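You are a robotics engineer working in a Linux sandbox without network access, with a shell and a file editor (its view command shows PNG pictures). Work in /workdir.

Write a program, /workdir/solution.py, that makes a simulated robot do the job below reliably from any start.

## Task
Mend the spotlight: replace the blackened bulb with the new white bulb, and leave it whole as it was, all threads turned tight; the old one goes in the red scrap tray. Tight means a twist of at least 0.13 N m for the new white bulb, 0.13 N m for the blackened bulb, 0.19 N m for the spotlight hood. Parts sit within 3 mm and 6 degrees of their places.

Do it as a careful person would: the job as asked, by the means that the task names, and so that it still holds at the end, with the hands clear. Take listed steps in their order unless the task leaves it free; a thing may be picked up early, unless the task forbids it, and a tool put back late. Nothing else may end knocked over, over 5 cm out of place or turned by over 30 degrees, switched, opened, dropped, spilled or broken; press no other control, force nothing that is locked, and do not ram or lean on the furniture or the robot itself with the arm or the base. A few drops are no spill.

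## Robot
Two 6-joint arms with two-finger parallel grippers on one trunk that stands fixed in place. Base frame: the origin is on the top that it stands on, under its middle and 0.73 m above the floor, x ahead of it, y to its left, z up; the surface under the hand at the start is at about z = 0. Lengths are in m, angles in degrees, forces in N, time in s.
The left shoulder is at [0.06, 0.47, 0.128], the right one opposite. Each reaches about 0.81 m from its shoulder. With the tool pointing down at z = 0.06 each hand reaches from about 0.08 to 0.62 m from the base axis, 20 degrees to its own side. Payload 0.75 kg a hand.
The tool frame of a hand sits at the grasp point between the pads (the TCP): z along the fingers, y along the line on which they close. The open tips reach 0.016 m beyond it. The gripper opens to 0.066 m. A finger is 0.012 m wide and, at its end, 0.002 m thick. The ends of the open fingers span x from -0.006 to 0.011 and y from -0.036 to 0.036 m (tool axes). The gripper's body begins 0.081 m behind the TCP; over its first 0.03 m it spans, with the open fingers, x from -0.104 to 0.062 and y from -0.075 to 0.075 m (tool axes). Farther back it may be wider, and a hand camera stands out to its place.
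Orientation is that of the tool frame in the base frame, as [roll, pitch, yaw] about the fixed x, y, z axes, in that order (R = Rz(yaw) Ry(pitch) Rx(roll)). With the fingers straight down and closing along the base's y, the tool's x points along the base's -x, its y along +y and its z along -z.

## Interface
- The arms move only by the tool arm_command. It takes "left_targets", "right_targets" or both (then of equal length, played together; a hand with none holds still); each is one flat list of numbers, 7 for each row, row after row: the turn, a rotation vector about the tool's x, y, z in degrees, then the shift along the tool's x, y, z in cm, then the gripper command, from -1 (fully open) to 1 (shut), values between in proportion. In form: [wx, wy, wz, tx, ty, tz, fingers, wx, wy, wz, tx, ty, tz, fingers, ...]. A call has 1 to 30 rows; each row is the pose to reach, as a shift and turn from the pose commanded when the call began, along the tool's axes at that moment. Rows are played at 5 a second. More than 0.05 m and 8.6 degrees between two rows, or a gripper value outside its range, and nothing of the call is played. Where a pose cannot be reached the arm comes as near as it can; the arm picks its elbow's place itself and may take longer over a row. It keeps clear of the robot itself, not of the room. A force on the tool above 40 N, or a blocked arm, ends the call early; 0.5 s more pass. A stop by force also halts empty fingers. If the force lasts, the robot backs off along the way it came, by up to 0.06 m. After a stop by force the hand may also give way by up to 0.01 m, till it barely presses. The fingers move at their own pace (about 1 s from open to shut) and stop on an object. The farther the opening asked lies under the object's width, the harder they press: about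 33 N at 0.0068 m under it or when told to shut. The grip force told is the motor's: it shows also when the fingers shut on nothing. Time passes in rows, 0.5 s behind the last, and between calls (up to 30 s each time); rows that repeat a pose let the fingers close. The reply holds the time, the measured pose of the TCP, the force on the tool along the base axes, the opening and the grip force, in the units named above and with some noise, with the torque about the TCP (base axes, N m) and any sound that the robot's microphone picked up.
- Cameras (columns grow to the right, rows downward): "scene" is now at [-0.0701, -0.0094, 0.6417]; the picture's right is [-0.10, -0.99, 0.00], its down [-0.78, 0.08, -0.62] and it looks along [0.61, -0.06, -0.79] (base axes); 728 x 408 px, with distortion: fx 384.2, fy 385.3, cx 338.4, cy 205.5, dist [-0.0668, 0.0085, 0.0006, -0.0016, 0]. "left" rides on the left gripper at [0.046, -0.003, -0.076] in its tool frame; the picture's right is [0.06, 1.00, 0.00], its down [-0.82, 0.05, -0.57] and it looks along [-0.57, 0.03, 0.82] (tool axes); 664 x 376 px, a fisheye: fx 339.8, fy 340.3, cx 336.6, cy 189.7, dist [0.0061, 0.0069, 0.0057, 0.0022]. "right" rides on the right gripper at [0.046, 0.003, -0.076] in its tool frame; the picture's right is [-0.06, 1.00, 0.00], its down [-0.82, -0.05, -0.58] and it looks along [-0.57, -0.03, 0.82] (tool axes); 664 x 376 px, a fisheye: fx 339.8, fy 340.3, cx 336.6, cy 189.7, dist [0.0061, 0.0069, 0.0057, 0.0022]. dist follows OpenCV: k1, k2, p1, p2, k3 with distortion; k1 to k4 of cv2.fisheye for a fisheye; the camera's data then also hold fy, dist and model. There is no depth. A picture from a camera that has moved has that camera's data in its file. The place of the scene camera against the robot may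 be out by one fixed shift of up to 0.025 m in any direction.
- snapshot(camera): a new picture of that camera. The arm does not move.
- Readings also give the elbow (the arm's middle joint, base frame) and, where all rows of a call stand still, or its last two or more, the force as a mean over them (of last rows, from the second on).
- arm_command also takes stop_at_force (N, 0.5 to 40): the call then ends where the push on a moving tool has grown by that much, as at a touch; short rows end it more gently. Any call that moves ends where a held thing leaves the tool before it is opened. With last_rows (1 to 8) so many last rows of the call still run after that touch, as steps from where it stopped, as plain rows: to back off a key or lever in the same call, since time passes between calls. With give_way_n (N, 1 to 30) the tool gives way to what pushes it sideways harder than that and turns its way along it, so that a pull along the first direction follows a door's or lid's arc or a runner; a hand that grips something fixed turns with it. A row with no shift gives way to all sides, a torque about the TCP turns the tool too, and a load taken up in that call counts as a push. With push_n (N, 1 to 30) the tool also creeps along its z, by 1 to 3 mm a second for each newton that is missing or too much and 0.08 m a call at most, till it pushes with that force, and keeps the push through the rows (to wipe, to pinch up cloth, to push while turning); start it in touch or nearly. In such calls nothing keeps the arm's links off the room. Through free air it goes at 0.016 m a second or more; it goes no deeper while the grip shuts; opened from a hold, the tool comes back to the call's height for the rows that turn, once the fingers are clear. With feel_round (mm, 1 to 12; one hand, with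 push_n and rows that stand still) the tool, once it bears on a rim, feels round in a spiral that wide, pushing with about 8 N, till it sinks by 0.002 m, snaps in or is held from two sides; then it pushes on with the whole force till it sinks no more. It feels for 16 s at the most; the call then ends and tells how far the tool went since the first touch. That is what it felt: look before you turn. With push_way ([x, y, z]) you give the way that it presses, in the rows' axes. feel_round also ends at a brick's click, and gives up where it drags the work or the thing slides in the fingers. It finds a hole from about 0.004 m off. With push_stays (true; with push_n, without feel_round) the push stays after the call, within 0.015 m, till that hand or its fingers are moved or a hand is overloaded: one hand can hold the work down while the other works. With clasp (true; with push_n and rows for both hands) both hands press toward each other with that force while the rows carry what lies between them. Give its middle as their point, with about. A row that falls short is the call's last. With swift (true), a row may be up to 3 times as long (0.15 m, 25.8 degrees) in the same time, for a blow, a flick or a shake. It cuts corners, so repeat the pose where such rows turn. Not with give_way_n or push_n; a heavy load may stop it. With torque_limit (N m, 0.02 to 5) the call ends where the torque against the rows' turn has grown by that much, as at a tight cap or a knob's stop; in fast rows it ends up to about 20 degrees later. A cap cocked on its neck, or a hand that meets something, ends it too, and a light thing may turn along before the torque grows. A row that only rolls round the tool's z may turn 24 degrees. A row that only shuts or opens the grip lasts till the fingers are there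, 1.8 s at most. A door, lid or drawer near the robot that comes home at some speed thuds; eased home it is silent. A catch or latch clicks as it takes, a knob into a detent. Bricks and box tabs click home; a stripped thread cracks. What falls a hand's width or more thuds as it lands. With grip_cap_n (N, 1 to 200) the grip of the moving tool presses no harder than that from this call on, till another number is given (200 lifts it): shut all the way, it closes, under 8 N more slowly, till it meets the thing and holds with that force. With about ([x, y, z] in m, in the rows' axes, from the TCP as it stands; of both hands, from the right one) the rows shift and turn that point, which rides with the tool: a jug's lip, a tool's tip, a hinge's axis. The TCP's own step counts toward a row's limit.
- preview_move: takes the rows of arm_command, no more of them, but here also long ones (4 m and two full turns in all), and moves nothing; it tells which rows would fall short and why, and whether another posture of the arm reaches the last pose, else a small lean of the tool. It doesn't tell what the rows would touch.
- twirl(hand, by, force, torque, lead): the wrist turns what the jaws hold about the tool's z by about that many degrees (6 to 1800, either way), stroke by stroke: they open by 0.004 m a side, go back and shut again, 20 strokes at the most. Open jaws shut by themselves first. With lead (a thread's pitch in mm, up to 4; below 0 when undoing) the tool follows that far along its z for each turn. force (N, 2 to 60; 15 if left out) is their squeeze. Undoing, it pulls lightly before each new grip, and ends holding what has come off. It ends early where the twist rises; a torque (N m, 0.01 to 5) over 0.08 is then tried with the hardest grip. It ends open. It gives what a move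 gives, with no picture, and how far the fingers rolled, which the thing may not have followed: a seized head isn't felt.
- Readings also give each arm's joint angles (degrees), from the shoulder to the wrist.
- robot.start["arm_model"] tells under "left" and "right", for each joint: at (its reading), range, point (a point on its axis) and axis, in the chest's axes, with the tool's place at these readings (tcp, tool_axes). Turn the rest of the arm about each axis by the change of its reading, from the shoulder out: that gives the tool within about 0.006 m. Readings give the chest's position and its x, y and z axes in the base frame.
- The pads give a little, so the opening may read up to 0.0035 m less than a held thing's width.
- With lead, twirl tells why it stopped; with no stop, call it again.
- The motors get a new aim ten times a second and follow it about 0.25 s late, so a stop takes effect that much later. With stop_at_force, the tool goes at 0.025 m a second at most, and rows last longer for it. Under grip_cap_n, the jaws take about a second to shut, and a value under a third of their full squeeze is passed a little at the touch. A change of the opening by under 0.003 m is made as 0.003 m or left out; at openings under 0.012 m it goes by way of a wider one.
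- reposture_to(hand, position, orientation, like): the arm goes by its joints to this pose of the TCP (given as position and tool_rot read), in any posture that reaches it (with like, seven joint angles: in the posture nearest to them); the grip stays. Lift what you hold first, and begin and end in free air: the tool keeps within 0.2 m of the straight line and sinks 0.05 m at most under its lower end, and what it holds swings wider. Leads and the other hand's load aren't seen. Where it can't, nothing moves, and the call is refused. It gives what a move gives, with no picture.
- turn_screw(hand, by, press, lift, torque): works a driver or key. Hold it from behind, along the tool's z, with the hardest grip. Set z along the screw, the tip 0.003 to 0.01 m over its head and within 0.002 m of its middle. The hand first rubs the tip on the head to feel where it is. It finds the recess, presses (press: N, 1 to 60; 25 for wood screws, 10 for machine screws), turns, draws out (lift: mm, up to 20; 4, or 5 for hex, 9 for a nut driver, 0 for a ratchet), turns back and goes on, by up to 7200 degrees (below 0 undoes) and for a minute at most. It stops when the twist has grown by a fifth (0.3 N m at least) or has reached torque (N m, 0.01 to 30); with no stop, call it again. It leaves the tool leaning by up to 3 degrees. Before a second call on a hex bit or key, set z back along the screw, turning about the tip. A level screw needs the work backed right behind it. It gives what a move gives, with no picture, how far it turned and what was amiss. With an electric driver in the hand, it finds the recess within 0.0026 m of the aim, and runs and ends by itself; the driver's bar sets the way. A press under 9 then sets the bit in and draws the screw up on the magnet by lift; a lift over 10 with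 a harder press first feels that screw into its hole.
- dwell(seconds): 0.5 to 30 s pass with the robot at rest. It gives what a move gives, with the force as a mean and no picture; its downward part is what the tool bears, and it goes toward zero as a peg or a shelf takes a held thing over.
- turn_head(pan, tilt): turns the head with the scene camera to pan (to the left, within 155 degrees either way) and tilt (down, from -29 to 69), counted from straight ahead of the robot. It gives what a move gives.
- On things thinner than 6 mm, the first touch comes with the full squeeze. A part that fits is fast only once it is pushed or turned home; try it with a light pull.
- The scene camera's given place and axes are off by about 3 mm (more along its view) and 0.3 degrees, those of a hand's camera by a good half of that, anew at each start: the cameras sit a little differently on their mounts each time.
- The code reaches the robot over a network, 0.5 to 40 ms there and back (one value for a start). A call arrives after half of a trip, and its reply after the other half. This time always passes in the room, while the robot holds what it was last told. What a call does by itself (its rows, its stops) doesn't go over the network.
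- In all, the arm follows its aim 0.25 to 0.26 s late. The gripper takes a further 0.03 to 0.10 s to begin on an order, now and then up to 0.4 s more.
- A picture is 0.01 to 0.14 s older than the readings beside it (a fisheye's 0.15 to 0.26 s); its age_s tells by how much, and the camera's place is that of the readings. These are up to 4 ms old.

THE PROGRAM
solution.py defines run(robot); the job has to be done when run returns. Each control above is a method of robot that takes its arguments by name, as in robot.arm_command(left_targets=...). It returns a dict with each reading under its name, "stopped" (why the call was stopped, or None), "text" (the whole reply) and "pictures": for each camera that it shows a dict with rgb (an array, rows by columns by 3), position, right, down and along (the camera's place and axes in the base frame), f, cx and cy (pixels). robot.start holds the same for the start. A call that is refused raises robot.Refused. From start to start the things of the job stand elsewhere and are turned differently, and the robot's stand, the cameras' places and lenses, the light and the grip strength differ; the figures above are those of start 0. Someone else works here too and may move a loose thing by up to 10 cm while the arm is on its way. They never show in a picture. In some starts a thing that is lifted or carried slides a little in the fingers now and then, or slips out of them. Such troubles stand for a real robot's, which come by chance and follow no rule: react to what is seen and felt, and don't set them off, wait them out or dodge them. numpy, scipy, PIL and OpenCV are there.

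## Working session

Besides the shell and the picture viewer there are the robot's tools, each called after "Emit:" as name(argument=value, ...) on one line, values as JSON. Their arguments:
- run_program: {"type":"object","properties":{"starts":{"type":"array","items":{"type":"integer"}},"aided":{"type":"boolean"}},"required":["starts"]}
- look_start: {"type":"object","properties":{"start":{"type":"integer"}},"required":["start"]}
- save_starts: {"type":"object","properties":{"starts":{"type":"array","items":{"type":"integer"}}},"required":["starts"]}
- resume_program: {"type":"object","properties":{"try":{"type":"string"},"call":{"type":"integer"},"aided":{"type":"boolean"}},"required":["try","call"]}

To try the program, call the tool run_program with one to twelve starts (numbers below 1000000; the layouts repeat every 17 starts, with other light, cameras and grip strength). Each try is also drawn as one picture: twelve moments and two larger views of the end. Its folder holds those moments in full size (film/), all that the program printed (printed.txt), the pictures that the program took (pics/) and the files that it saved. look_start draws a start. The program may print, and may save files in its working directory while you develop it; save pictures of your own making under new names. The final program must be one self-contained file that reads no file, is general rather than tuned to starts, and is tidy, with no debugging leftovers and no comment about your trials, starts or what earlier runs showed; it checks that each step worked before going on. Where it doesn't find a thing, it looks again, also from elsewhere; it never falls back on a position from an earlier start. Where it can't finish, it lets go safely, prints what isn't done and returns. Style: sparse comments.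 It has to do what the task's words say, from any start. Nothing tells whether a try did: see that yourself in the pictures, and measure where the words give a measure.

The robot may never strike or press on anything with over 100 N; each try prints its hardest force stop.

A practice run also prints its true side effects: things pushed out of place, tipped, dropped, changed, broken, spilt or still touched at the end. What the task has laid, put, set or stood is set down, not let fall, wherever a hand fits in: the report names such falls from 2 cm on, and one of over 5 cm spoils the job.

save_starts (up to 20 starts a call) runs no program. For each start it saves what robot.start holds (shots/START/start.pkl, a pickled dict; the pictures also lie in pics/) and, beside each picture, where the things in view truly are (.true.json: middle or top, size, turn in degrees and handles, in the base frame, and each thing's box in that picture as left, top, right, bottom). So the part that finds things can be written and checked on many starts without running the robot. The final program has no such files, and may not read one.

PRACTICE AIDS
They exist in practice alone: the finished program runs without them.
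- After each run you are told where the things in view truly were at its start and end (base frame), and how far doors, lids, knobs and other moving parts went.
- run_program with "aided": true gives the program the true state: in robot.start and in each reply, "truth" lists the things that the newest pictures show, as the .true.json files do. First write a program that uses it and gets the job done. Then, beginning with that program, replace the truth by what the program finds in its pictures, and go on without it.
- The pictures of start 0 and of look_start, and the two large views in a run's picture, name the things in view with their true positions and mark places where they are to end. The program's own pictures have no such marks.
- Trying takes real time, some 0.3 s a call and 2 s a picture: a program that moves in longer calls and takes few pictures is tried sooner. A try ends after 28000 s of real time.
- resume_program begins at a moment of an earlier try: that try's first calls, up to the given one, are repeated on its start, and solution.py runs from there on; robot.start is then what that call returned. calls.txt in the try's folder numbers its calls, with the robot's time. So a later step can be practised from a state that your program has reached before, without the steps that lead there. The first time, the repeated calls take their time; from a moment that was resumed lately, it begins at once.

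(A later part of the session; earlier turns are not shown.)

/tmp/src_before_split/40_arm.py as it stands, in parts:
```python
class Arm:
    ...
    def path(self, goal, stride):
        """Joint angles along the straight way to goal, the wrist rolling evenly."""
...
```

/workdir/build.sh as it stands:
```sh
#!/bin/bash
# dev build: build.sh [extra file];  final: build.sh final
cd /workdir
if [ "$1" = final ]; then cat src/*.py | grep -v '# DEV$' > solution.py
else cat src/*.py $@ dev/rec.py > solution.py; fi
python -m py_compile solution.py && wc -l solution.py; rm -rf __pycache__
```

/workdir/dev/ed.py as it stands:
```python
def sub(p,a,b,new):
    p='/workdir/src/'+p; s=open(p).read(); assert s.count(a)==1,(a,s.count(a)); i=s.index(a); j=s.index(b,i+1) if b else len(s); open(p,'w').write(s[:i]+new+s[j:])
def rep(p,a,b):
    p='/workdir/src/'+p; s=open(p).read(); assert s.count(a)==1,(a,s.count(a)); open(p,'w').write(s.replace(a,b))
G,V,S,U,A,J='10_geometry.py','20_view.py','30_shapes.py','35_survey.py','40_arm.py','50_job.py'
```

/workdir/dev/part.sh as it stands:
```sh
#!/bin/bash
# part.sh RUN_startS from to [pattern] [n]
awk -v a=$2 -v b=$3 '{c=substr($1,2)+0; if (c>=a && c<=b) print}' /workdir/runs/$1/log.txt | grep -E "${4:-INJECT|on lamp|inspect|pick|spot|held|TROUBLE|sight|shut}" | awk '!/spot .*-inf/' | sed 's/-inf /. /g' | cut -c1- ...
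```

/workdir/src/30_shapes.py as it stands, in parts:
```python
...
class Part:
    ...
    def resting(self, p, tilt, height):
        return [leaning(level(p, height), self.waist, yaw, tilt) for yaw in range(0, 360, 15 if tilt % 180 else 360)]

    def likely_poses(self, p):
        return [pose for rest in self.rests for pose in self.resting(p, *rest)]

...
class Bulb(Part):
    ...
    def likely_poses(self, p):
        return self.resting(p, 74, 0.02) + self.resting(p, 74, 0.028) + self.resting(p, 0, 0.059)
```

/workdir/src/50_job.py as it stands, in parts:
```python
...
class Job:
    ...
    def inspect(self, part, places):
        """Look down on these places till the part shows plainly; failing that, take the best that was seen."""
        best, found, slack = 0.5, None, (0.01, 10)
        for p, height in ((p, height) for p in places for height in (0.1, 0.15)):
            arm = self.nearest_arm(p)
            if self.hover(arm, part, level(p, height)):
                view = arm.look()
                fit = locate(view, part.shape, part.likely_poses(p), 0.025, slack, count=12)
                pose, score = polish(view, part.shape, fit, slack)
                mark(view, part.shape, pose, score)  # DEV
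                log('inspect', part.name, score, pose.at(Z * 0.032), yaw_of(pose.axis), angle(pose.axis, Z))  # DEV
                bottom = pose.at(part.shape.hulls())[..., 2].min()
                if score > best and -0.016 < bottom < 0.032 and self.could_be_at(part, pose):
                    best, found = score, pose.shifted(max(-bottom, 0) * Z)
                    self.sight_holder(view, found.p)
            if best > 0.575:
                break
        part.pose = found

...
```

Emit:
run_program(starts=[112,113,2017,79,69,62,120,121], aided=true)

```text
start 112: the program ran to its end; ended at 665 s after 544 calls; force stops 0; side effects: none; picture: runs/043_start112/film.png
truly, at the start (base frame, m): swivel spotlight middle [0.321, -0.035, 0.034], turned -93.0 degrees; frosted lens middle [0.276, -0.032, 0.099], turned -93.0 degrees; new white bulb middle [0.215, -0.262, 0.018], turned 46.0 degrees; spotlight hood middle [0.276, -0.032, 0.086], turned -93.0 degrees; dud tray top [0.291, 0.182, 0.004], turned -121.0 degrees; bulb board middle [0.254, -0.228, 0.015], turned -60.0 degrees; red scrap tray middle [0.291, 0.182, 0.015], turned -121.0 degrees; leaflet middle [0.565, 0.008, 0.133], turned -96.0 degrees
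truly, at the end (base frame, m): swivel spotlight middle [0.319, -0.037, 0.034], turned -92.0 degrees; frosted lens middle [0.274, -0.035, 0.099], turned -94.0 degrees; new white bulb middle [0.274, -0.036, 0.058], turned -59.0 degrees; spotlight hood middle [0.274, -0.036, 0.086], turned -113.0 degrees; blackened bulb middle [0.298, 0.197, 0.019], turned -129.0 degrees; dud tray top [0.291, 0.182, 0.004], turned -121.0 degrees; yellow napkin middle [0.287, 0.592, 0.023], its own corners [[0.274, 0.602, 0.007], [0.323, 0.527, 0.005], [0.292, 0.556, 0.046], [0.3, 0.644, 0.005]], 15% lying open; white linen tub middle [0.3, 0.595, 0.015], turned -90.0 degrees; bulb board middle [0.254, -0.228, 0.015], turned -60.0 degrees; red scrap tray middle [0.291, 0.182, 0.015], turned -121.0 degrees

start 113: the program ran to its end; ended at 635 s after 510 calls; force stops 0; side effects: none; picture: runs/043_start113/film.png
truly, at the start (base frame, m): swivel spotlight middle [0.201, 0.021, 0.034], turned -69.0 degrees; frosted lens middle [0.159, 0.005, 0.099], turned -69.0 degrees; new white bulb middle [0.278, -0.204, 0.023], turned -124.0 degrees; spotlight hood middle [0.159, 0.005, 0.086], turned -69.0 degrees; dud tray top [0.286, 0.254, 0.004], turned -81.0 degrees; bulb board middle [0.243, -0.189, 0.015], turned -56.0 degrees; red scrap tray middle [0.286, 0.254, 0.015], turned -81.0 degrees; leaflet middle [0.547, -0.1, 0.133], turned -106.0 degrees
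truly, at the end (base frame, m): swivel spotlight middle [0.196, 0.024, 0.034], turned -72.0 degrees; frosted lens middle [0.153, 0.01, 0.099], turned -69.0 degrees; spotlight hood middle [0.153, 0.01, 0.086], turned -89.0 degrees; blackened bulb middle [0.305, 0.291, 0.019], turned -136.0 degrees; dud tray top [0.286, 0.254, 0.004], turned -81.0 degrees; yellow napkin middle [0.287, 0.642, 0.023], its own corners [[0.274, 0.652, 0.007], [0.323, 0.577, 0.005], [0.292, 0.606, 0.046], [0.3, 0.694, 0.005]], 15% lying open; white linen tub middle [0.3, 0.645, 0.015], turned -90.0 degrees; red scrap tray middle [0.286, 0.254, 0.015], turned -81.0 degrees; bulb board middle [0.243, -0.189, 0.015], turned -56.0 degrees

start 2017: the program ran to its end; ended at 628 s after 499 calls; force stops 0; side effects: none; picture: runs/043_start2017/film.png
truly, at the start (base frame, m): swivel spotlight middle [0.201, 0.021, 0.034], turned -69.0 degrees; frosted lens middle [0.159, 0.005, 0.099], turned -69.0 degrees; new white bulb middle [0.278, -0.204, 0.023], turned -124.0 degrees; spotlight hood middle [0.159, 0.005, 0.086], turned -69.0 degrees; dud tray top [0.286, 0.254, 0.004], turned -81.0 degrees; red scrap tray middle [0.286, 0.254, 0.015], turned -81.0 degrees; bulb board middle [0.243, -0.189, 0.015], turned -56.0 degrees; leaflet middle [0.547, -0.1, 0.133], turned -106.0 degrees
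truly, at the end (base frame, m): swivel spotlight middle [0.199, 0.023, 0.034], turned -71.0 degrees; frosted lens middle [0.156, 0.008, 0.099], turned -69.0 degrees; spotlight hood middle [0.156, 0.008, 0.086], turned -77.0 degrees; blackened bulb middle [0.301, 0.272, 0.019], turned -112.0 degrees; dud tray top [0.286, 0.254, 0.004], turned -81.0 degrees; yellow napkin middle [0.287, 0.642, 0.023], its own corners [[0.274, 0.652, 0.007], [0.323, 0.577, 0.005], [0.292, 0.606, 0.046], [0.3, 0.694, 0.005]], 15% lying open; white linen tub middle [0.3, 0.645, 0.015], turned -90.0 degrees; red scrap tray middle [0.286, 0.254, 0.015], turned -81.0 degrees; bulb board middle [0.243, -0.189, 0.015], turned -56.0 degrees

start 79: the program ran to its end; ended at 610 s after 479 calls; force stops 0; side effects: none; picture: runs/043_start79/film.png
truly, at the start (base frame, m): swivel spotlight middle [0.201, 0.021, 0.034], turned -69.0 degrees; frosted lens middle [0.159, 0.005, 0.099], turned -69.0 degrees; new white bulb middle [0.278, -0.204, 0.023], turned -124.0 degrees; spotlight hood middle [0.159, 0.005, 0.086], turned -69.0 degrees; dud tray top [0.286, 0.254, 0.004], turned -81.0 degrees; bulb board middle [0.243, -0.189, 0.015], turned -56.0 degrees; leaflet middle [0.547, -0.1, 0.133], turned -106.0 degrees; red scrap tray middle [0.286, 0.254, 0.015], turned -81.0 degrees
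truly, at the end (base frame, m): swivel spotlight middle [0.198, 0.023, 0.034], turned -71.0 degrees; frosted lens middle [0.155, 0.009, 0.099], turned -69.0 degrees; spotlight hood middle [0.155, 0.008, 0.086], turned -95.0 degrees; blackened bulb middle [0.306, 0.289, 0.019], turned -120.0 degrees; dud tray top [0.286, 0.254, 0.004], turned -81.0 degrees; yellow napkin middle [0.287, 0.642, 0.023], its own corners [[0.274, 0.652, 0.007], [0.323, 0.577, 0.005], [0.292, 0.606, 0.046], [0.3, 0.694, 0.005]], 15% lying open; white linen tub middle [0.3, 0.645, 0.015], turned -90.0 degrees; red scrap tray middle [0.286, 0.254, 0.015], turned -81.0 degrees; bulb board middle [0.243, -0.189, 0.015], turned -56.0 degrees

start 69: the program ran to its end; ended at 645 s after 496 calls; force stops 0; side effects: none; picture: runs/043_start69/film.png
truly, at the start (base frame, m): swivel spotlight middle [0.165, -0.058, 0.034], turned -90.0 degrees; frosted lens middle [0.12, -0.058, 0.099], turned -90.0 degrees; new white bulb middle [0.215, -0.256, 0.018], turned -43.0 degrees; spotlight hood middle [0.12, -0.058, 0.086], turned -90.0 degrees; dud tray top [0.287, 0.208, 0.004], turned -95.0 degrees; leaflet middle [0.56, 0.023, 0.133], turned -106.0 degrees; red scrap tray middle [0.287, 0.208, 0.015], turned -95.0 degrees; bulb board middle [0.271, -0.258, 0.015], turned -74.0 degrees
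truly, at the end (base frame, m): swivel spotlight middle [0.165, -0.058, 0.034], turned -90.0 degrees; frosted lens middle [0.12, -0.059, 0.099], turned -89.0 degrees; spotlight hood middle [0.12, -0.059, 0.086], turned -94.0 degrees; blackened bulb middle [0.283, 0.222, 0.019], turned -78.0 degrees; dud tray top [0.287, 0.208, 0.004], turned -95.0 degrees; yellow napkin middle [0.287, 0.592, 0.023], its own corners [[0.274, 0.602, 0.007], [0.323, 0.527, 0.005], [0.292, 0.556, 0.046], [0.3, 0.644, 0.005]], 15% lying open; white linen tub middle [0.3, 0.595, 0.015], turned -90.0 degrees; bulb board middle [0.271, -0.258, 0.015], turned -74.0 degrees; red scrap tray middle [0.287, 0.208, 0.015], turned -95.0 degrees

start 62: the program ran to its end; ended at 624 s after 493 calls; force stops 0; side effects: none; picture: runs/043_start62/film.png
truly, at the start (base frame, m): swivel spotlight middle [0.201, 0.021, 0.034], turned -69.0 degrees; frosted lens middle [0.159, 0.005, 0.099], turned -69.0 degrees; new white bulb middle [0.278, -0.204, 0.023], turned -124.0 degrees; spotlight hood middle [0.159, 0.005, 0.086], turned -69.0 degrees; dud tray top [0.286, 0.254, 0.004], turned -81.0 degrees; red scrap tray middle [0.286, 0.254, 0.015], turned -81.0 degrees; bulb board middle [0.243, -0.189, 0.015], turned -56.0 degrees; leaflet middle [0.547, -0.1, 0.133], turned -106.0 degrees
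truly, at the end (base frame, m): swivel spotlight middle [0.199, 0.024, 0.034], turned -71.0 degrees; frosted lens middle [0.156, 0.009, 0.099], turned -67.0 degrees; spotlight hood middle [0.156, 0.01, 0.086], turned -89.0 degrees; blackened bulb middle [0.292, 0.261, 0.019], turned -79.0 degrees; dud tray top [0.286, 0.254, 0.004], turned -81.0 degrees; yellow napkin middle [0.287, 0.642, 0.023], its own corners [[0.274, 0.652, 0.007], [0.323, 0.577, 0.005], [0.292, 0.606, 0.046], [0.3, 0.694, 0.005]], 15% lying open; white linen tub middle [0.3, 0.645, 0.015], turned -90.0 degrees; red scrap tray middle [0.286, 0.254, 0.015], turned -81.0 degrees; bulb board middle [0.243, -0.189, 0.015], turned -56.0 degrees

start 120: the program ran to its end; ended at 677 s after 513 calls; force stops 0; side effects: none; picture: runs/043_start120/film.png
truly, at the start (base frame, m): swivel spotlight middle [0.165, -0.058, 0.034], turned -90.0 degrees; frosted lens middle [0.12, -0.058, 0.099], turned -90.0 degrees; new white bulb middle [0.215, -0.256, 0.018], turned -43.0 degrees; spotlight hood middle [0.12, -0.058, 0.086], turned -90.0 degrees; dud tray top [0.287, 0.208, 0.004], turned -95.0 degrees; bulb board middle [0.271, -0.258, 0.015], turned -74.0 degrees; leaflet middle [0.56, 0.023, 0.133], turned -106.0 degrees; red scrap tray middle [0.287, 0.208, 0.015], turned -95.0 degrees
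truly, at the end (base frame, m): swivel spotlight middle [0.165, -0.058, 0.034], turned -90.0 degrees; frosted lens middle [0.12, -0.059, 0.099], turned -87.0 degrees; spotlight hood middle [0.12, -0.058, 0.086], turned -127.0 degrees; blackened bulb middle [0.297, 0.252, 0.019], turned -109.0 degrees; dud tray top [0.287, 0.208, 0.004], turned -95.0 degrees; yellow napkin middle [0.287, 0.592, 0.023], its own corners [[0.274, 0.602, 0.007], [0.323, 0.527, 0.005], [0.292, 0.556, 0.046], [0.3, 0.644, 0.005]], 15% lying open; white linen tub middle [0.3, 0.595, 0.015], turned -90.0 degrees; bulb board middle [0.271, -0.258, 0.015], turned -74.0 degrees; red scrap tray middle [0.287, 0.208, 0.015], turned -95.0 degrees
Trying to take off the hood: the hood is not where it was put

start 121: the program ran to its end; ended at 906 s after 755 calls; force stops 0; side effects: none; picture: runs/043_start121/film.png
truly, at the start (base frame, m): swivel spotlight middle [0.2, -0.02, 0.034], turned -86.0 degrees; frosted lens middle [0.155, -0.023, 0.099], turned -86.0 degrees; new white bulb middle [0.295, -0.182, 0.018], turned -96.0 degrees; spotlight hood middle [0.155, -0.023, 0.086], turned -86.0 degrees; dud tray top [0.234, 0.191, 0.004], turned -59.0 degrees; bulb board middle [0.278, -0.238, 0.015], turned -115.0 degrees; red scrap tray middle [0.234, 0.191, 0.015], turned -59.0 degrees; leaflet middle [0.512, 0.008, 0.133], turned -90.0 degrees
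truly, at the end (base frame, m): swivel spotlight middle [0.197, -0.022, 0.034], turned -85.0 degrees; frosted lens middle [0.152, -0.026, 0.099], turned -65.0 degrees; spotlight hood middle [0.152, -0.026, 0.086], turned -155.0 degrees; blackened bulb middle [0.25, 0.217, 0.019], turned -131.0 degrees; dud tray top [0.234, 0.191, 0.004], turned -59.0 degrees; yellow napkin middle [0.287, 0.592, 0.023], its own corners [[0.274, 0.602, 0.007], [0.323, 0.527, 0.005], [0.292, 0.556, 0.046], [0.3, 0.644, 0.005]], 15% lying open; white linen tub middle [0.3, 0.595, 0.015], turned -90.0 degrees; bulb board middle [0.278, -0.238, 0.015], turned -115.0 degrees; red scrap tray middle [0.234, 0.191, 0.015], turned -59.0 degrees
Trying to take off the hood: the right arm was stopped: stopped in row 8 (right hand): the held thing left the tool; the commanded pose is now the measured one
Trying to put the collar and lens back: the lens on its collar has slipped out of the fingers
Trying to put the collar and lens back: the lens on its collar does not go on
```

```bash
cd /workdir; ./build.sh final; cp solution.py versions/final_v2.py; dev/part.sh 043_start120 90 150 'inspect|TROUBLE|touch|held' 8;  dev/part.sh 043_start121 380 640 'TROUBLE|held|base|lamp |inspect' 26 | cut -c1-110; grep -h 'inspect new' runs/043_*/log.txt | cut -d' ' -f7 | tr '\n' ' '
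```

```text
1559 solution.py
c97 p12 t137 touch [ 0.   1.4 -4. ]
c104 p13 t145 inspect hood 0.07302 [ 0.339 -0.024  0.029] -19.39 90.55
c109 p14 t150 inspect hood 0.03453 [ 0.363 -0.072  0.03 ] -164.3 88.05
c109 p14 t150 TROUBLE take off the hood the hood is not where it was put set_aside:1413 put_down:1369
c126 p17 t186 inspect hood 0.8142 [0.345 0.054 0.031] -17.13 0.4721
c143 p20 t213 held lens on its collar 0.667 [-0.409 -0.253  0.559] 0.18 0.667 0.6699
c385 p45 t540 on lamp [lens on its collar] [0.8068 0.5472 0.2523]
c389 p46 t546 inspect lens on its collar 0.7934 [ 0.062 -0.156  0.032] 51.01 0.7083
c404 p49 t571 held lens on its collar 0.6481 [ 0.  -3.5  6.5] 6.337 0.4604 0.6481
c404 p49 t571 lamp 0.8496 [153.6 -27.   68.9] [153.3 -26.7   0. ] 0.1033
c408 p50 t575 held lens on its collar 0.5951 [ 1.2  0.1 -0.8] 1.067 0.5951 0.613
c408 p50 t575 lamp 0.8987 [153.9 -26.1  67.8] [153.3 -26.7   0. ] 0.02799
c420 p50 t586 base [ 2.4 -0.7 74.8]
c436 p50 t597 base [ 2.3 -0.2 74. ]
c449 p50 t607 base [-0.6  1.3 76.4]
c458 p50 t613 base [-1.2  0.  73.7]
c473 p50 t624 base [-1.2 -0.2 73.3]
c487 p50 t635 base [ 0.9  0.3 74.3]
c500 p50 t644 base [ 1.6  2.3 77. ]
c514 p50 t654 base [-0.3  1.5 75.2]
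c529 p50 t665 base [-1.  -0.1 73.7]
c540 p50 t674 base [-1.4 -1.6 73.4]
c553 p50 t683 base [ 0.5 -1.7 73.3]
c553 p50 t683 TROUBLE put the collar and lens back the lens on its collar does not go on mount:1509 slip_over:
c566 p52 t704 held lens on its collar 0.6778 [-1.  -0.7  1. ] 1.581 0.6778 0.6965
c578 p53 t717 inspect lens on its collar 0.7596 [ 0.29  -0.468  0.033] -9.774 0.7496
c601 p56 t742 held lens on its collar 0.7938 [ 0.322 -0.171  0.564] 0.9077 0.7938 0.799
c601 p56 t742 lamp 0.8704 [152.1 -26.6  69.3] [151.6 -26.3   0. ] 0.05899
c605 p57 t747 held lens on its collar 0.6953 [-0.07  -0.076  0.047] 0.1643 0.6953 0.7041
c605 p57 t747 lamp 0.9106 [151.9 -26.2  67.6] [151.6 -26.3   0. ] 0.08542
c620 p57 t759 base [ 0.4 -0.4 67.9]
0.4337 0.5868 0.6709 0.6832 0.6222 0.6735 0.7009 0.7137 0.6935 0.6946 
```

```bash
cd /workdir; ./build.sh; grep -h 'inspect new' runs/043_start112/log.txt; cd dev; python fits.py 043_start112:6 043_start112:7 cols=2 scale=1
```

```text
1685 solution.py
c28 p6 t44 inspect new bulb 0.4337 [ 0.184 -0.281  0.015] 36.29 87.07
c33 p7 t49 inspect new bulb 0.5868 [ 0.215 -0.259  0.02 ] -142.8 84.98
c254 p30 t346 inspect new bulb 0.6709 [ 0.257 -0.369  0.016] -33.66 73.14
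```

View /workdir/pics/a.png

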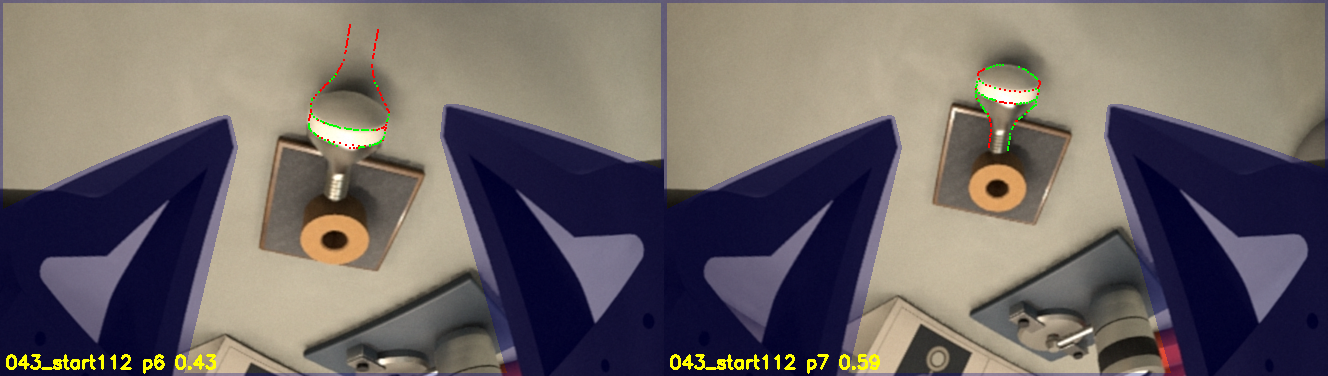

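```bash
cd /workdir; python - <<'E'
import sys; sys.path.insert(0,'dev')
from ed import *
rep(S,"        return self.resting(p, 74, 0.02) + self.resting(p, 74, 0.028) + self.resting(p, 0, 0.059)",
"        return [pose for rest in ((74, 0.02), (74, 0.028), (85, 0.02), (0, 0.059)) for pose in self.resting(p, *rest)]")
rep(J,"part.likely_poses(p), 0.025, slack, count=12)","part.likely_poses(p), 0.025, slack, count=24)")
E
./build.sh
```

```text
1685 solution.py
```

Emit:
run_program(starts=[214,231,248,265,282,299,316,333,210,227,244,261], aided=true)

```text
start 214: the program ran to its end; ended at 645 s after 519 calls; force stops 0; side effects: none; picture: runs/044_start214/film.png
truly, at the start (base frame, m): swivel spotlight middle [0.321, -0.035, 0.034], turned -93.0 degrees; frosted lens middle [0.276, -0.032, 0.099], turned -93.0 degrees; new white bulb middle [0.215, -0.262, 0.018], turned 46.0 degrees; spotlight hood middle [0.276, -0.032, 0.086], turned -93.0 degrees; dud tray top [0.291, 0.182, 0.004], turned -121.0 degrees; red scrap tray middle [0.291, 0.182, 0.015], turned -121.0 degrees; bulb board middle [0.254, -0.228, 0.015], turned -60.0 degrees; leaflet middle [0.565, 0.008, 0.133], turned -96.0 degrees
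truly, at the end (base frame, m): swivel spotlight middle [0.318, -0.038, 0.034], turned -91.0 degrees; frosted lens middle [0.273, -0.037, 0.099], turned -94.0 degrees; new white bulb middle [0.273, -0.037, 0.058], turned -73.0 degrees; spotlight hood middle [0.273, -0.037, 0.086], turned -96.0 degrees; blackened bulb middle [0.284, 0.191, 0.019], turned -13.0 degrees; dud tray top [0.292, 0.184, 0.004], turned -121.0 degrees; yellow napkin middle [0.287, 0.592, 0.023], its own corners [[0.274, 0.602, 0.007], [0.323, 0.527, 0.005], [0.292, 0.556, 0.046], [0.3, 0.644, 0.005]], 15% lying open; white linen tub middle [0.3, 0.595, 0.015], turned -90.0 degrees; bulb board middle [0.255, -0.227, 0.015], turned -60.0 degrees; red scrap tray middle [0.292, 0.184, 0.015], turned -121.0 degrees

start 231: the program ran to its end; ended at 648 s after 509 calls; force stops 0; side effects: none; picture: runs/044_start231/film.png
truly, at the start (base frame, m): swivel spotlight middle [0.321, -0.035, 0.034], turned -93.0 degrees; frosted lens middle [0.276, -0.032, 0.099], turned -93.0 degrees; new white bulb middle [0.215, -0.262, 0.018], turned 46.0 degrees; spotlight hood middle [0.276, -0.032, 0.086], turned -93.0 degrees; dud tray top [0.291, 0.182, 0.004], turned -121.0 degrees; red scrap tray middle [0.291, 0.182, 0.015], turned -121.0 degrees; leaflet middle [0.565, 0.008, 0.133], turned -96.0 degrees; bulb board middle [0.254, -0.228, 0.015], turned -60.0 degrees
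truly, at the end (base frame, m): swivel spotlight middle [0.318, -0.038, 0.034], turned -91.0 degrees; frosted lens middle [0.273, -0.037, 0.099], turned -93.0 degrees; spotlight hood middle [0.273, -0.038, 0.086], turned -96.0 degrees; blackened bulb middle [0.285, 0.192, 0.019], turned -19.0 degrees; dud tray top [0.291, 0.183, 0.004], turned -121.0 degrees; yellow napkin middle [0.287, 0.592, 0.023], its own corners [[0.274, 0.602, 0.007], [0.323, 0.527, 0.005], [0.292, 0.556, 0.046], [0.3, 0.644, 0.005]], 15% lying open; white linen tub middle [0.3, 0.595, 0.015], turned -90.0 degrees; bulb board middle [0.254, -0.228, 0.015], turned -60.0 degrees; red scrap tray middle [0.291, 0.183, 0.015], turned -121.0 degrees

start 248: the program ran to its end; ended at 673 s after 539 calls; force stops 0; side effects: none; picture: runs/044_start248/film.png
truly, at the start (base frame, m): swivel spotlight middle [0.321, -0.035, 0.034], turned -93.0 degrees; frosted lens middle [0.276, -0.032, 0.099], turned -93.0 degrees; new white bulb middle [0.215, -0.262, 0.018], turned 46.0 degrees; spotlight hood middle [0.276, -0.032, 0.086], turned -93.0 degrees; dud tray top [0.291, 0.182, 0.004], turned -121.0 degrees; bulb board middle [0.254, -0.228, 0.015], turned -60.0 degrees; red scrap tray middle [0.291, 0.182, 0.015], turned -121.0 degrees; leaflet middle [0.565, 0.008, 0.133], turned -96.0 degrees
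truly, at the end (base frame, m): swivel spotlight middle [0.319, -0.037, 0.034], turned -92.0 degrees; reflector collar middle [0.399, -0.273, 0.014], turned -143.0 degrees; frosted lens middle [0.273, -0.035, 0.094], turned -99.0 degrees; new white bulb middle [0.274, -0.036, 0.058], turned -121.0 degrees; spotlight hood middle [0.274, -0.036, 0.086], turned -111.0 degrees; blackened bulb middle [0.291, 0.193, 0.019], turned -40.0 degrees; dud tray top [0.291, 0.183, 0.004], turned -121.0 degrees; yellow napkin middle [0.287, 0.592, 0.023], its own corners [[0.274, 0.602, 0.007], [0.323, 0.527, 0.005], [0.292, 0.556, 0.046], [0.3, 0.644, 0.005]], 15% lying open; white linen tub middle [0.3, 0.595, 0.015], turned -90.0 degrees; bulb board middle [0.255, -0.227, 0.015], turned -60.0 degrees; red scrap tray middle [0.291, 0.183, 0.015], turned -121.0 degrees

start 265: the program ran to its end; ended at 706 s after 542 calls; force stops 0; side effects: none; picture: runs/044_start265/film.png
truly, at the start (base frame, m): swivel spotlight middle [0.321, -0.035, 0.034], turned -93.0 degrees; frosted lens middle [0.276, -0.032, 0.099], turned -93.0 degrees; new white bulb middle [0.215, -0.262, 0.018], turned 46.0 degrees; spotlight hood middle [0.276, -0.032, 0.086], turned -93.0 degrees; dud tray top [0.291, 0.182, 0.004], turned -121.0 degrees; bulb board middle [0.254, -0.228, 0.015], turned -60.0 degrees; red scrap tray middle [0.291, 0.182, 0.015], turned -121.0 degrees; leaflet middle [0.565, 0.008, 0.133], turned -96.0 degrees
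truly, at the end (base frame, m): swivel spotlight middle [0.32, -0.036, 0.034], turned -93.0 degrees; frosted lens middle [0.275, -0.034, 0.099], turned -94.0 degrees; new white bulb middle [0.275, -0.034, 0.058], turned -52.0 degrees; spotlight hood middle [0.275, -0.034, 0.086], turned -98.0 degrees; blackened bulb middle [0.293, 0.191, 0.019], turned -52.0 degrees; dud tray top [0.291, 0.183, 0.004], turned -121.0 degrees; yellow napkin middle [0.287, 0.592, 0.023], its own corners [[0.274, 0.602, 0.007], [0.323, 0.527, 0.005], [0.292, 0.556, 0.046], [0.3, 0.644, 0.005]], 15% lying open; white linen tub middle [0.3, 0.595, 0.015], turned -90.0 degrees; bulb board middle [0.255, -0.227, 0.015], turned -60.0 degrees; red scrap tray middle [0.291, 0.183, 0.015], turned -121.0 degrees

start 282: the program ran to its end; ended at 687 s after 561 calls; force stops 0; side effects: none; picture: runs/044_start282/film.png
truly, at the start (base frame, m): swivel spotlight middle [0.321, -0.035, 0.034], turned -93.0 degrees; frosted lens middle [0.276, -0.032, 0.099], turned -93.0 degrees; new white bulb middle [0.215, -0.262, 0.018], turned 46.0 degrees; spotlight hood middle [0.276, -0.032, 0.086], turned -93.0 degrees; dud tray top [0.291, 0.182, 0.004], turned -121.0 degrees; red scrap tray middle [0.291, 0.182, 0.015], turned -121.0 degrees; bulb board middle [0.254, -0.228, 0.015], turned -60.0 degrees; leaflet middle [0.565, 0.008, 0.133], turned -96.0 degrees
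truly, at the end (base frame, m): swivel spotlight middle [0.318, -0.037, 0.034], turned -92.0 degrees; frosted lens middle [0.274, -0.036, 0.099], turned -92.0 degrees; spotlight hood middle [0.273, -0.036, 0.086], turned -93.0 degrees; blackened bulb middle [0.284, 0.192, 0.019], turned -20.0 degrees; dud tray top [0.291, 0.182, 0.004], turned -121.0 degrees; yellow napkin middle [0.287, 0.592, 0.023], its own corners [[0.274, 0.602, 0.007], [0.323, 0.527, 0.005], [0.292, 0.556, 0.046], [0.3, 0.644, 0.005]], 15% lying open; white linen tub middle [0.3, 0.595, 0.015], turned -90.0 degrees; bulb board middle [0.254, -0.228, 0.015], turned -60.0 degrees; red scrap tray middle [0.291, 0.182, 0.015], turned -121.0 degrees

start 299: the program ran to its end; ended at 581 s after 380 calls; force stops 0; side effects: none; picture: runs/044_start299/film.png
truly, at the start (base frame, m): swivel spotlight middle [0.321, -0.035, 0.034], turned -93.0 degrees; frosted lens middle [0.276, -0.032, 0.099], turned -93.0 degrees; new white bulb middle [0.215, -0.262, 0.018], turned 46.0 degrees; spotlight hood middle [0.276, -0.032, 0.086], turned -93.0 degrees; dud tray top [0.291, 0.182, 0.004], turned -121.0 degrees; bulb board middle [0.254, -0.228, 0.015], turned -60.0 degrees; red scrap tray middle [0.291, 0.182, 0.015], turned -121.0 degrees; leaflet middle [0.565, 0.008, 0.133], turned -96.0 degrees
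truly, at the end (base frame, m): swivel spotlight middle [0.321, -0.035, 0.034], turned -93.0 degrees; reflector collar middle [0.32, -0.096, 0.026], turned -108.0 degrees; frosted lens middle [0.315, -0.094, 0.047], turned -116.0 degrees; new white bulb middle [0.215, -0.262, 0.018], turned 46.0 degrees; spotlight hood middle [0.115, -0.132, 0.026], turned -85.0 degrees; blackened bulb middle [0.276, -0.032, 0.058], turned -93.0 degrees; dud tray top [0.291, 0.182, 0.004], turned -121.0 degrees; yellow napkin middle [0.287, 0.592, 0.023], its own corners [[0.274, 0.602, 0.007], [0.323, 0.527, 0.005], [0.292, 0.556, 0.046], [0.3, 0.644, 0.005]], 15% lying open; white linen tub middle [0.3, 0.595, 0.015], turned -90.0 degrees; bulb board middle [0.254, -0.228, 0.015], turned -60.0 degrees; red scrap tray middle [0.291, 0.182, 0.015], turned -121.0 degrees
Trying to take off the lens and collar: the lens on its collar has slipped out of the fingers
Trying to take off the lens and collar: the lens has come off its collar
Trying to take off the lens and collar: the lens is not in sight
Trying to take off the lens and collar: the lens is not in sight
Trying to take off the lens and collar: the lens is not in sight
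Trying to take off the lens and collar: the lens is not in sight
Not done: take off the lens and collar, put the blackened bulb in the tray, screw the new bulb in, put the collar and lens back, screw the hood on, clear the hands

start 316: the program ran to its end; ended at 737 s after 558 calls; force stops 0; side effects: none; picture: runs/044_start316/film.png
truly, at the start (base frame, m): swivel spotlight middle [0.321, -0.035, 0.034], turned -93.0 degrees; frosted lens middle [0.276, -0.032, 0.099], turned -93.0 degrees; new white bulb middle [0.215, -0.262, 0.018], turned 46.0 degrees; spotlight hood middle [0.276, -0.032, 0.086], turned -93.0 degrees; dud tray top [0.291, 0.182, 0.004], turned -121.0 degrees; bulb board middle [0.254, -0.228, 0.015], turned -60.0 degrees; red scrap tray middle [0.291, 0.182, 0.015], turned -121.0 degrees; leaflet middle [0.565, 0.008, 0.133], turned -96.0 degrees
truly, at the end (base frame, m): swivel spotlight middle [0.318, -0.038, 0.034], turned -92.0 degrees; frosted lens middle [0.274, -0.036, 0.099], turned -93.0 degrees; new white bulb middle [0.273, -0.036, 0.058], turned -74.0 degrees; spotlight hood middle [0.273, -0.036, 0.086], turned -93.0 degrees; blackened bulb middle [0.298, 0.196, 0.019], turned -105.0 degrees; dud tray top [0.292, 0.183, 0.004], turned -121.0 degrees; yellow napkin middle [0.287, 0.592, 0.023], its own corners [[0.274, 0.602, 0.007], [0.323, 0.527, 0.005], [0.292, 0.556, 0.046], [0.3, 0.644, 0.005]], 15% lying open; white linen tub middle [0.3, 0.595, 0.015], turned -90.0 degrees; bulb board middle [0.254, -0.228, 0.015], turned -60.0 degrees; red scrap tray middle [0.292, 0.183, 0.015], turned -121.0 degrees

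start 333: the program ran to its end; ended at 681 s after 535 calls; force stops 0; side effects: none; picture: runs/044_start333/film.png
truly, at the start (base frame, m): swivel spotlight middle [0.321, -0.035, 0.034], turned -93.0 degrees; frosted lens middle [0.276, -0.032, 0.099], turned -93.0 degrees; new white bulb middle [0.215, -0.262, 0.018], turned 46.0 degrees; spotlight hood middle [0.276, -0.032, 0.086], turned -93.0 degrees; dud tray top [0.291, 0.182, 0.004], turned -121.0 degrees; bulb board middle [0.254, -0.228, 0.015], turned -60.0 degrees; red scrap tray middle [0.291, 0.182, 0.015], turned -121.0 degrees; leaflet middle [0.565, 0.008, 0.133], turned -96.0 degrees
truly, at the end (base frame, m): swivel spotlight middle [0.32, -0.036, 0.034], turned -93.0 degrees; frosted lens middle [0.275, -0.033, 0.099], turned -92.0 degrees; new white bulb middle [0.275, -0.034, 0.058], turned -120.0 degrees; spotlight hood middle [0.275, -0.034, 0.086], turned -96.0 degrees; blackened bulb middle [0.295, 0.192, 0.019], turned -114.0 degrees; dud tray top [0.291, 0.184, 0.004], turned -121.0 degrees; yellow napkin middle [0.287, 0.592, 0.023], its own corners [[0.274, 0.602, 0.007], [0.323, 0.527, 0.005], [0.292, 0.556, 0.046], [0.3, 0.644, 0.005]], 15% lying open; white linen tub middle [0.3, 0.595, 0.015], turned -90.0 degrees; bulb board middle [0.254, -0.228, 0.015], turned -60.0 degrees; red scrap tray middle [0.291, 0.184, 0.015], turned -121.0 degrees

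start 210: the program ran to its end; ended at 867 s after 675 calls; force stops 1, the hardest at 44 N; side effects: none; picture: runs/044_start210/film.png
truly, at the start (base frame, m): swivel spotlight middle [0.302, -0.016, 0.034], turned -95.0 degrees; frosted lens middle [0.257, -0.012, 0.099], turned -95.0 degrees; new white bulb middle [0.173, -0.197, 0.018], turned 19.0 degrees; spotlight hood middle [0.257, -0.012, 0.086], turned -95.0 degrees; dud tray top [0.25, 0.246, 0.004], turned -110.0 degrees; leaflet middle [0.529, 0.015, 0.133], turned -89.0 degrees; bulb board middle [0.225, -0.187, 0.015], turned -99.0 degrees; red scrap tray middle [0.25, 0.246, 0.015], turned -110.0 degrees
truly, at the end (base frame, m): swivel spotlight middle [0.3, -0.019, 0.034], turned -93.0 degrees; frosted lens middle [0.254, -0.016, 0.099], turned -143.0 degrees; spotlight hood middle [0.255, -0.016, 0.086], turned -113.0 degrees; blackened bulb middle [0.257, 0.284, 0.019], turned -124.0 degrees; dud tray top [0.25, 0.246, 0.004], turned -110.0 degrees; yellow napkin middle [0.237, 0.642, 0.023], its own corners [[0.224, 0.652, 0.007], [0.273, 0.577, 0.005], [0.242, 0.606, 0.046], [0.25, 0.694, 0.005]], 15% lying open; white linen tub middle [0.25, 0.645, 0.015], turned -90.0 degrees; red scrap tray middle [0.25, 0.246, 0.015], turned -110.0 degrees; bulb board middle [0.225, -0.187, 0.015], turned -99.0 degrees
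Trying to put the collar and lens back: the right arm was stopped: stopped in row 8 (right hand): the held thing left the tool; the commanded pose is now the measured one
Trying to put the collar and lens back: the lens has come off its collar
Trying to put the collar and lens back: the right arm was stopped: stopped in row 1 (right hand): the force on the tool passed its limit at 44 N (the readings are from after the stop); the commanded pose is now the measured one
Trying to put the collar and lens back: the collar cannot be taken

start 227: the program ran to its end; ended at 688 s after 520 calls; force stops 0; side effects: none; picture: runs/044_start227/film.png
truly, at the start (base frame, m): swivel spotlight middle [0.302, -0.016, 0.034], turned -95.0 degrees; frosted lens middle [0.257, -0.012, 0.099], turned -95.0 degrees; new white bulb middle [0.173, -0.197, 0.018], turned 19.0 degrees; spotlight hood middle [0.257, -0.012, 0.086], turned -95.0 degrees; dud tray top [0.25, 0.246, 0.004], turned -110.0 degrees; leaflet middle [0.529, 0.015, 0.133], turned -89.0 degrees; red scrap tray middle [0.25, 0.246, 0.015], turned -110.0 degrees; bulb board middle [0.225, -0.187, 0.015], turned -99.0 degrees
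truly, at the end (base frame, m): swivel spotlight middle [0.3, -0.018, 0.034], turned -93.0 degrees; frosted lens middle [0.255, -0.015, 0.099], turned -95.0 degrees; spotlight hood middle [0.255, -0.016, 0.086], turned -122.0 degrees; blackened bulb middle [0.247, 0.256, 0.019], turned -104.0 degrees; dud tray top [0.25, 0.246, 0.004], turned -110.0 degrees; yellow napkin middle [0.237, 0.642, 0.023], its own corners [[0.224, 0.652, 0.007], [0.273, 0.577, 0.005], [0.242, 0.606, 0.046], [0.25, 0.694, 0.005]], 15% lying open; white linen tub middle [0.25, 0.645, 0.015], turned -90.0 degrees; red scrap tray middle [0.25, 0.246, 0.015], turned -110.0 degrees; bulb board middle [0.225, -0.187, 0.015], turned -99.0 degrees

start 244: the program ran to its end; ended at 697 s after 519 calls; force stops 0; side effects: none; picture: runs/044_start244/film.png
truly, at the start (base frame, m): swivel spotlight middle [0.302, -0.016, 0.034], turned -95.0 degrees; frosted lens middle [0.257, -0.012, 0.099], turned -95.0 degrees; new white bulb middle [0.173, -0.197, 0.018], turned 19.0 degrees; spotlight hood middle [0.257, -0.012, 0.086], turned -95.0 degrees; dud tray top [0.25, 0.246, 0.004], turned -110.0 degrees; bulb board middle [0.225, -0.187, 0.015], turned -99.0 degrees; leaflet middle [0.529, 0.015, 0.133], turned -89.0 degrees; red scrap tray middle [0.25, 0.246, 0.015], turned -110.0 degrees
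truly, at the end (base frame, m): swivel spotlight middle [0.301, -0.017, 0.034], turned -94.0 degrees; frosted lens middle [0.256, -0.014, 0.099], turned -94.0 degrees; spotlight hood middle [0.256, -0.014, 0.086], turned -121.0 degrees; blackened bulb middle [0.256, 0.285, 0.019], turned -127.0 degrees; dud tray top [0.25, 0.246, 0.004], turned -110.0 degrees; yellow napkin middle [0.237, 0.642, 0.023], its own corners [[0.224, 0.652, 0.007], [0.273, 0.577, 0.005], [0.242, 0.606, 0.046], [0.25, 0.694, 0.005]], 15% lying open; white linen tub middle [0.25, 0.645, 0.015], turned -90.0 degrees; red scrap tray middle [0.25, 0.246, 0.015], turned -110.0 degrees; bulb board middle [0.225, -0.187, 0.015], turned -99.0 degrees

start 261: the program ran to its end; ended at 638 s after 493 calls; force stops 0; side effects: none; picture: runs/044_start261/film.png
truly, at the start (base frame, m): swivel spotlight middle [0.302, -0.016, 0.034], turned -95.0 degrees; frosted lens middle [0.257, -0.012, 0.099], turned -95.0 degrees; new white bulb middle [0.173, -0.197, 0.018], turned 19.0 degrees; spotlight hood middle [0.257, -0.012, 0.086], turned -95.0 degrees; dud tray top [0.25, 0.246, 0.004], turned -110.0 degrees; leaflet middle [0.529, 0.015, 0.133], turned -89.0 degrees; bulb board middle [0.225, -0.187, 0.015], turned -99.0 degrees; red scrap tray middle [0.25, 0.246, 0.015], turned -110.0 degrees
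truly, at the end (base frame, m): swivel spotlight middle [0.301, -0.018, 0.034], turned -94.0 degrees; reflector collar middle [0.217, -0.256, 0.014], turned -147.0 degrees; frosted lens middle [0.255, -0.015, 0.094], turned -98.0 degrees; spotlight hood middle [0.256, -0.015, 0.086], turned -122.0 degrees; blackened bulb middle [0.26, 0.283, 0.019], turned -135.0 degrees; dud tray top [0.25, 0.246, 0.004], turned -110.0 degrees; yellow napkin middle [0.237, 0.642, 0.023], its own corners [[0.224, 0.652, 0.007], [0.273, 0.577, 0.005], [0.242, 0.606, 0.046], [0.25, 0.694, 0.005]], 15% lying open; white linen tub middle [0.25, 0.645, 0.015], turned -90.0 degrees; red scrap tray middle [0.25, 0.246, 0.015], turned -110.0 degrees; bulb board middle [0.225, -0.186, 0.015], turned -99.0 degrees
```

```bash
cd /workdir; for r in 044_start248 044_start261; do echo == $r; grep -E 'lens|base' runs/$r/log.txt | tail -n +4| cut -c1-135 | head -16; done
```

```text
== 044_start248
c125 p16 t169 held lens on its collar 0.7392 [ 0.348 -0.083 -0.261] 0.2757 0.7392 0.7452
c141 p17 t186 inspect lens on its collar 0.822 [ 0.401 -0.277  0.031] -159.4 0.1302
c368 p40 t486 pick lens on its collar right 0 [3.991]
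c373 p41 t495 sight lens on its collar 0.7351 [ 401.2 -276.8   -1.4] [-0.3  0.2 -1.4] 0.006874
c379 p42 t500 sight lens on its collar 0.7093 [ 401.4 -276.8   -1.4] [ 0.136  0.068 -0.023] 0.02489
c382 p42 t504 shut lens on its collar 0.0476 [-0.8 -0.5  0.6] [-0.456 -0.088 -0.612]
c387 p43 t512 held lens on its collar 0.6149 [ 0.3 -6.5  8.9] 10.81 0.1755 0.6149
c391 p44 t517 held lens on its collar 0.6717 [ 0.162  0.013 -0.128] 0.1557 0.6717 0.6795
c413 p44 t534 base [ 0.   1.3 61.4]
c420 p45 t541 lamp+ lens on its collar 0.7029 -1.5 [275.2 -31.7  85.7] -4.21 1.234
c470 p49 t588 base [-0.1 -0.6 64.6]
== 044_start261
c125 p16 t176 held lens on its collar 0.7929 [-1.9  0.   0. ] 0.6385 0.7929 0.8003
c140 p17 t192 inspect lens on its collar 0.8387 [ 0.27  -0.319  0.034] -157.1 0.6151
c321 p36 t448 pick lens on its collar right 0 [-inf 3.979]
c326 p37 t457 sight lens on its collar 0.8017 [ 270.4 -319.6    1.4] [-0.364 -0.419 -0.06 ] 0.01095
c329 p38 t461 sight lens on its collar 0.6792 [ 271.  -319.8    0.8] [ 0.53  -0.207 -0.657] 0.0116
c332 p38 t464 shut lens on its collar 0.0474 [-1.1  0.2  3.3] [-0.3  1.2 -1.3]
c337 p39 t471 held lens on its collar 0.715 [-1.9  2.4  8.4] 5.321 0.2426 0.715
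c341 p40 t475 held lens on its collar 0.7415 [-0.11  -0.206  0.089] 0.3927 0.7415 0.759
c371 p40 t499 base [-0.1  0.6 62.4]
c378 p41 t506 lamp+ lens on its collar 0.6936 -1.5 [255.9 -12.   86.4] -4.148 0.9036
c431 p45 t557 base [ 0.6 -0.8 64.6]
```

```bash
cd /workdir/dev; python fits.py 044_start248:43 044_start261:39 043_start121:49 044_start248:45 044_start261:41 044_start244:41 cols=3 scale=0.66; cd ..; grep -h 'lamp+ lens on' runs/04[34]_*/log.txt | awk '{print $9,$10}' | sort -k2,2n -k1,1n | awk '{a[$2]=a[$2]" "sprintf("%.2f",$1)} END{for(k in a) print k,a[k]}'
```

```text
-0.75  0.77 0.78 0.79 0.79 0.79 0.81 0.81 0.82 0.82 0.82 0.82 0.82 0.83 0.83 0.83 0.83 0.83 0.84 0.84 0.84 0.84 0.84 0.84 0.84 0.84 0.84 0.85 0.85 0.85 0.85 0.85 0.85 0.86 0.86 0.86 0.86 0.87 0.87 0.87 0.87 0.87 0.88 0.88
0  0.73 0.76 0.78 0.78 0.79 0.82 0.84
-1.5  0.69 0.70 0.73 0.74 0.77 0.85 0.86 0.87
```

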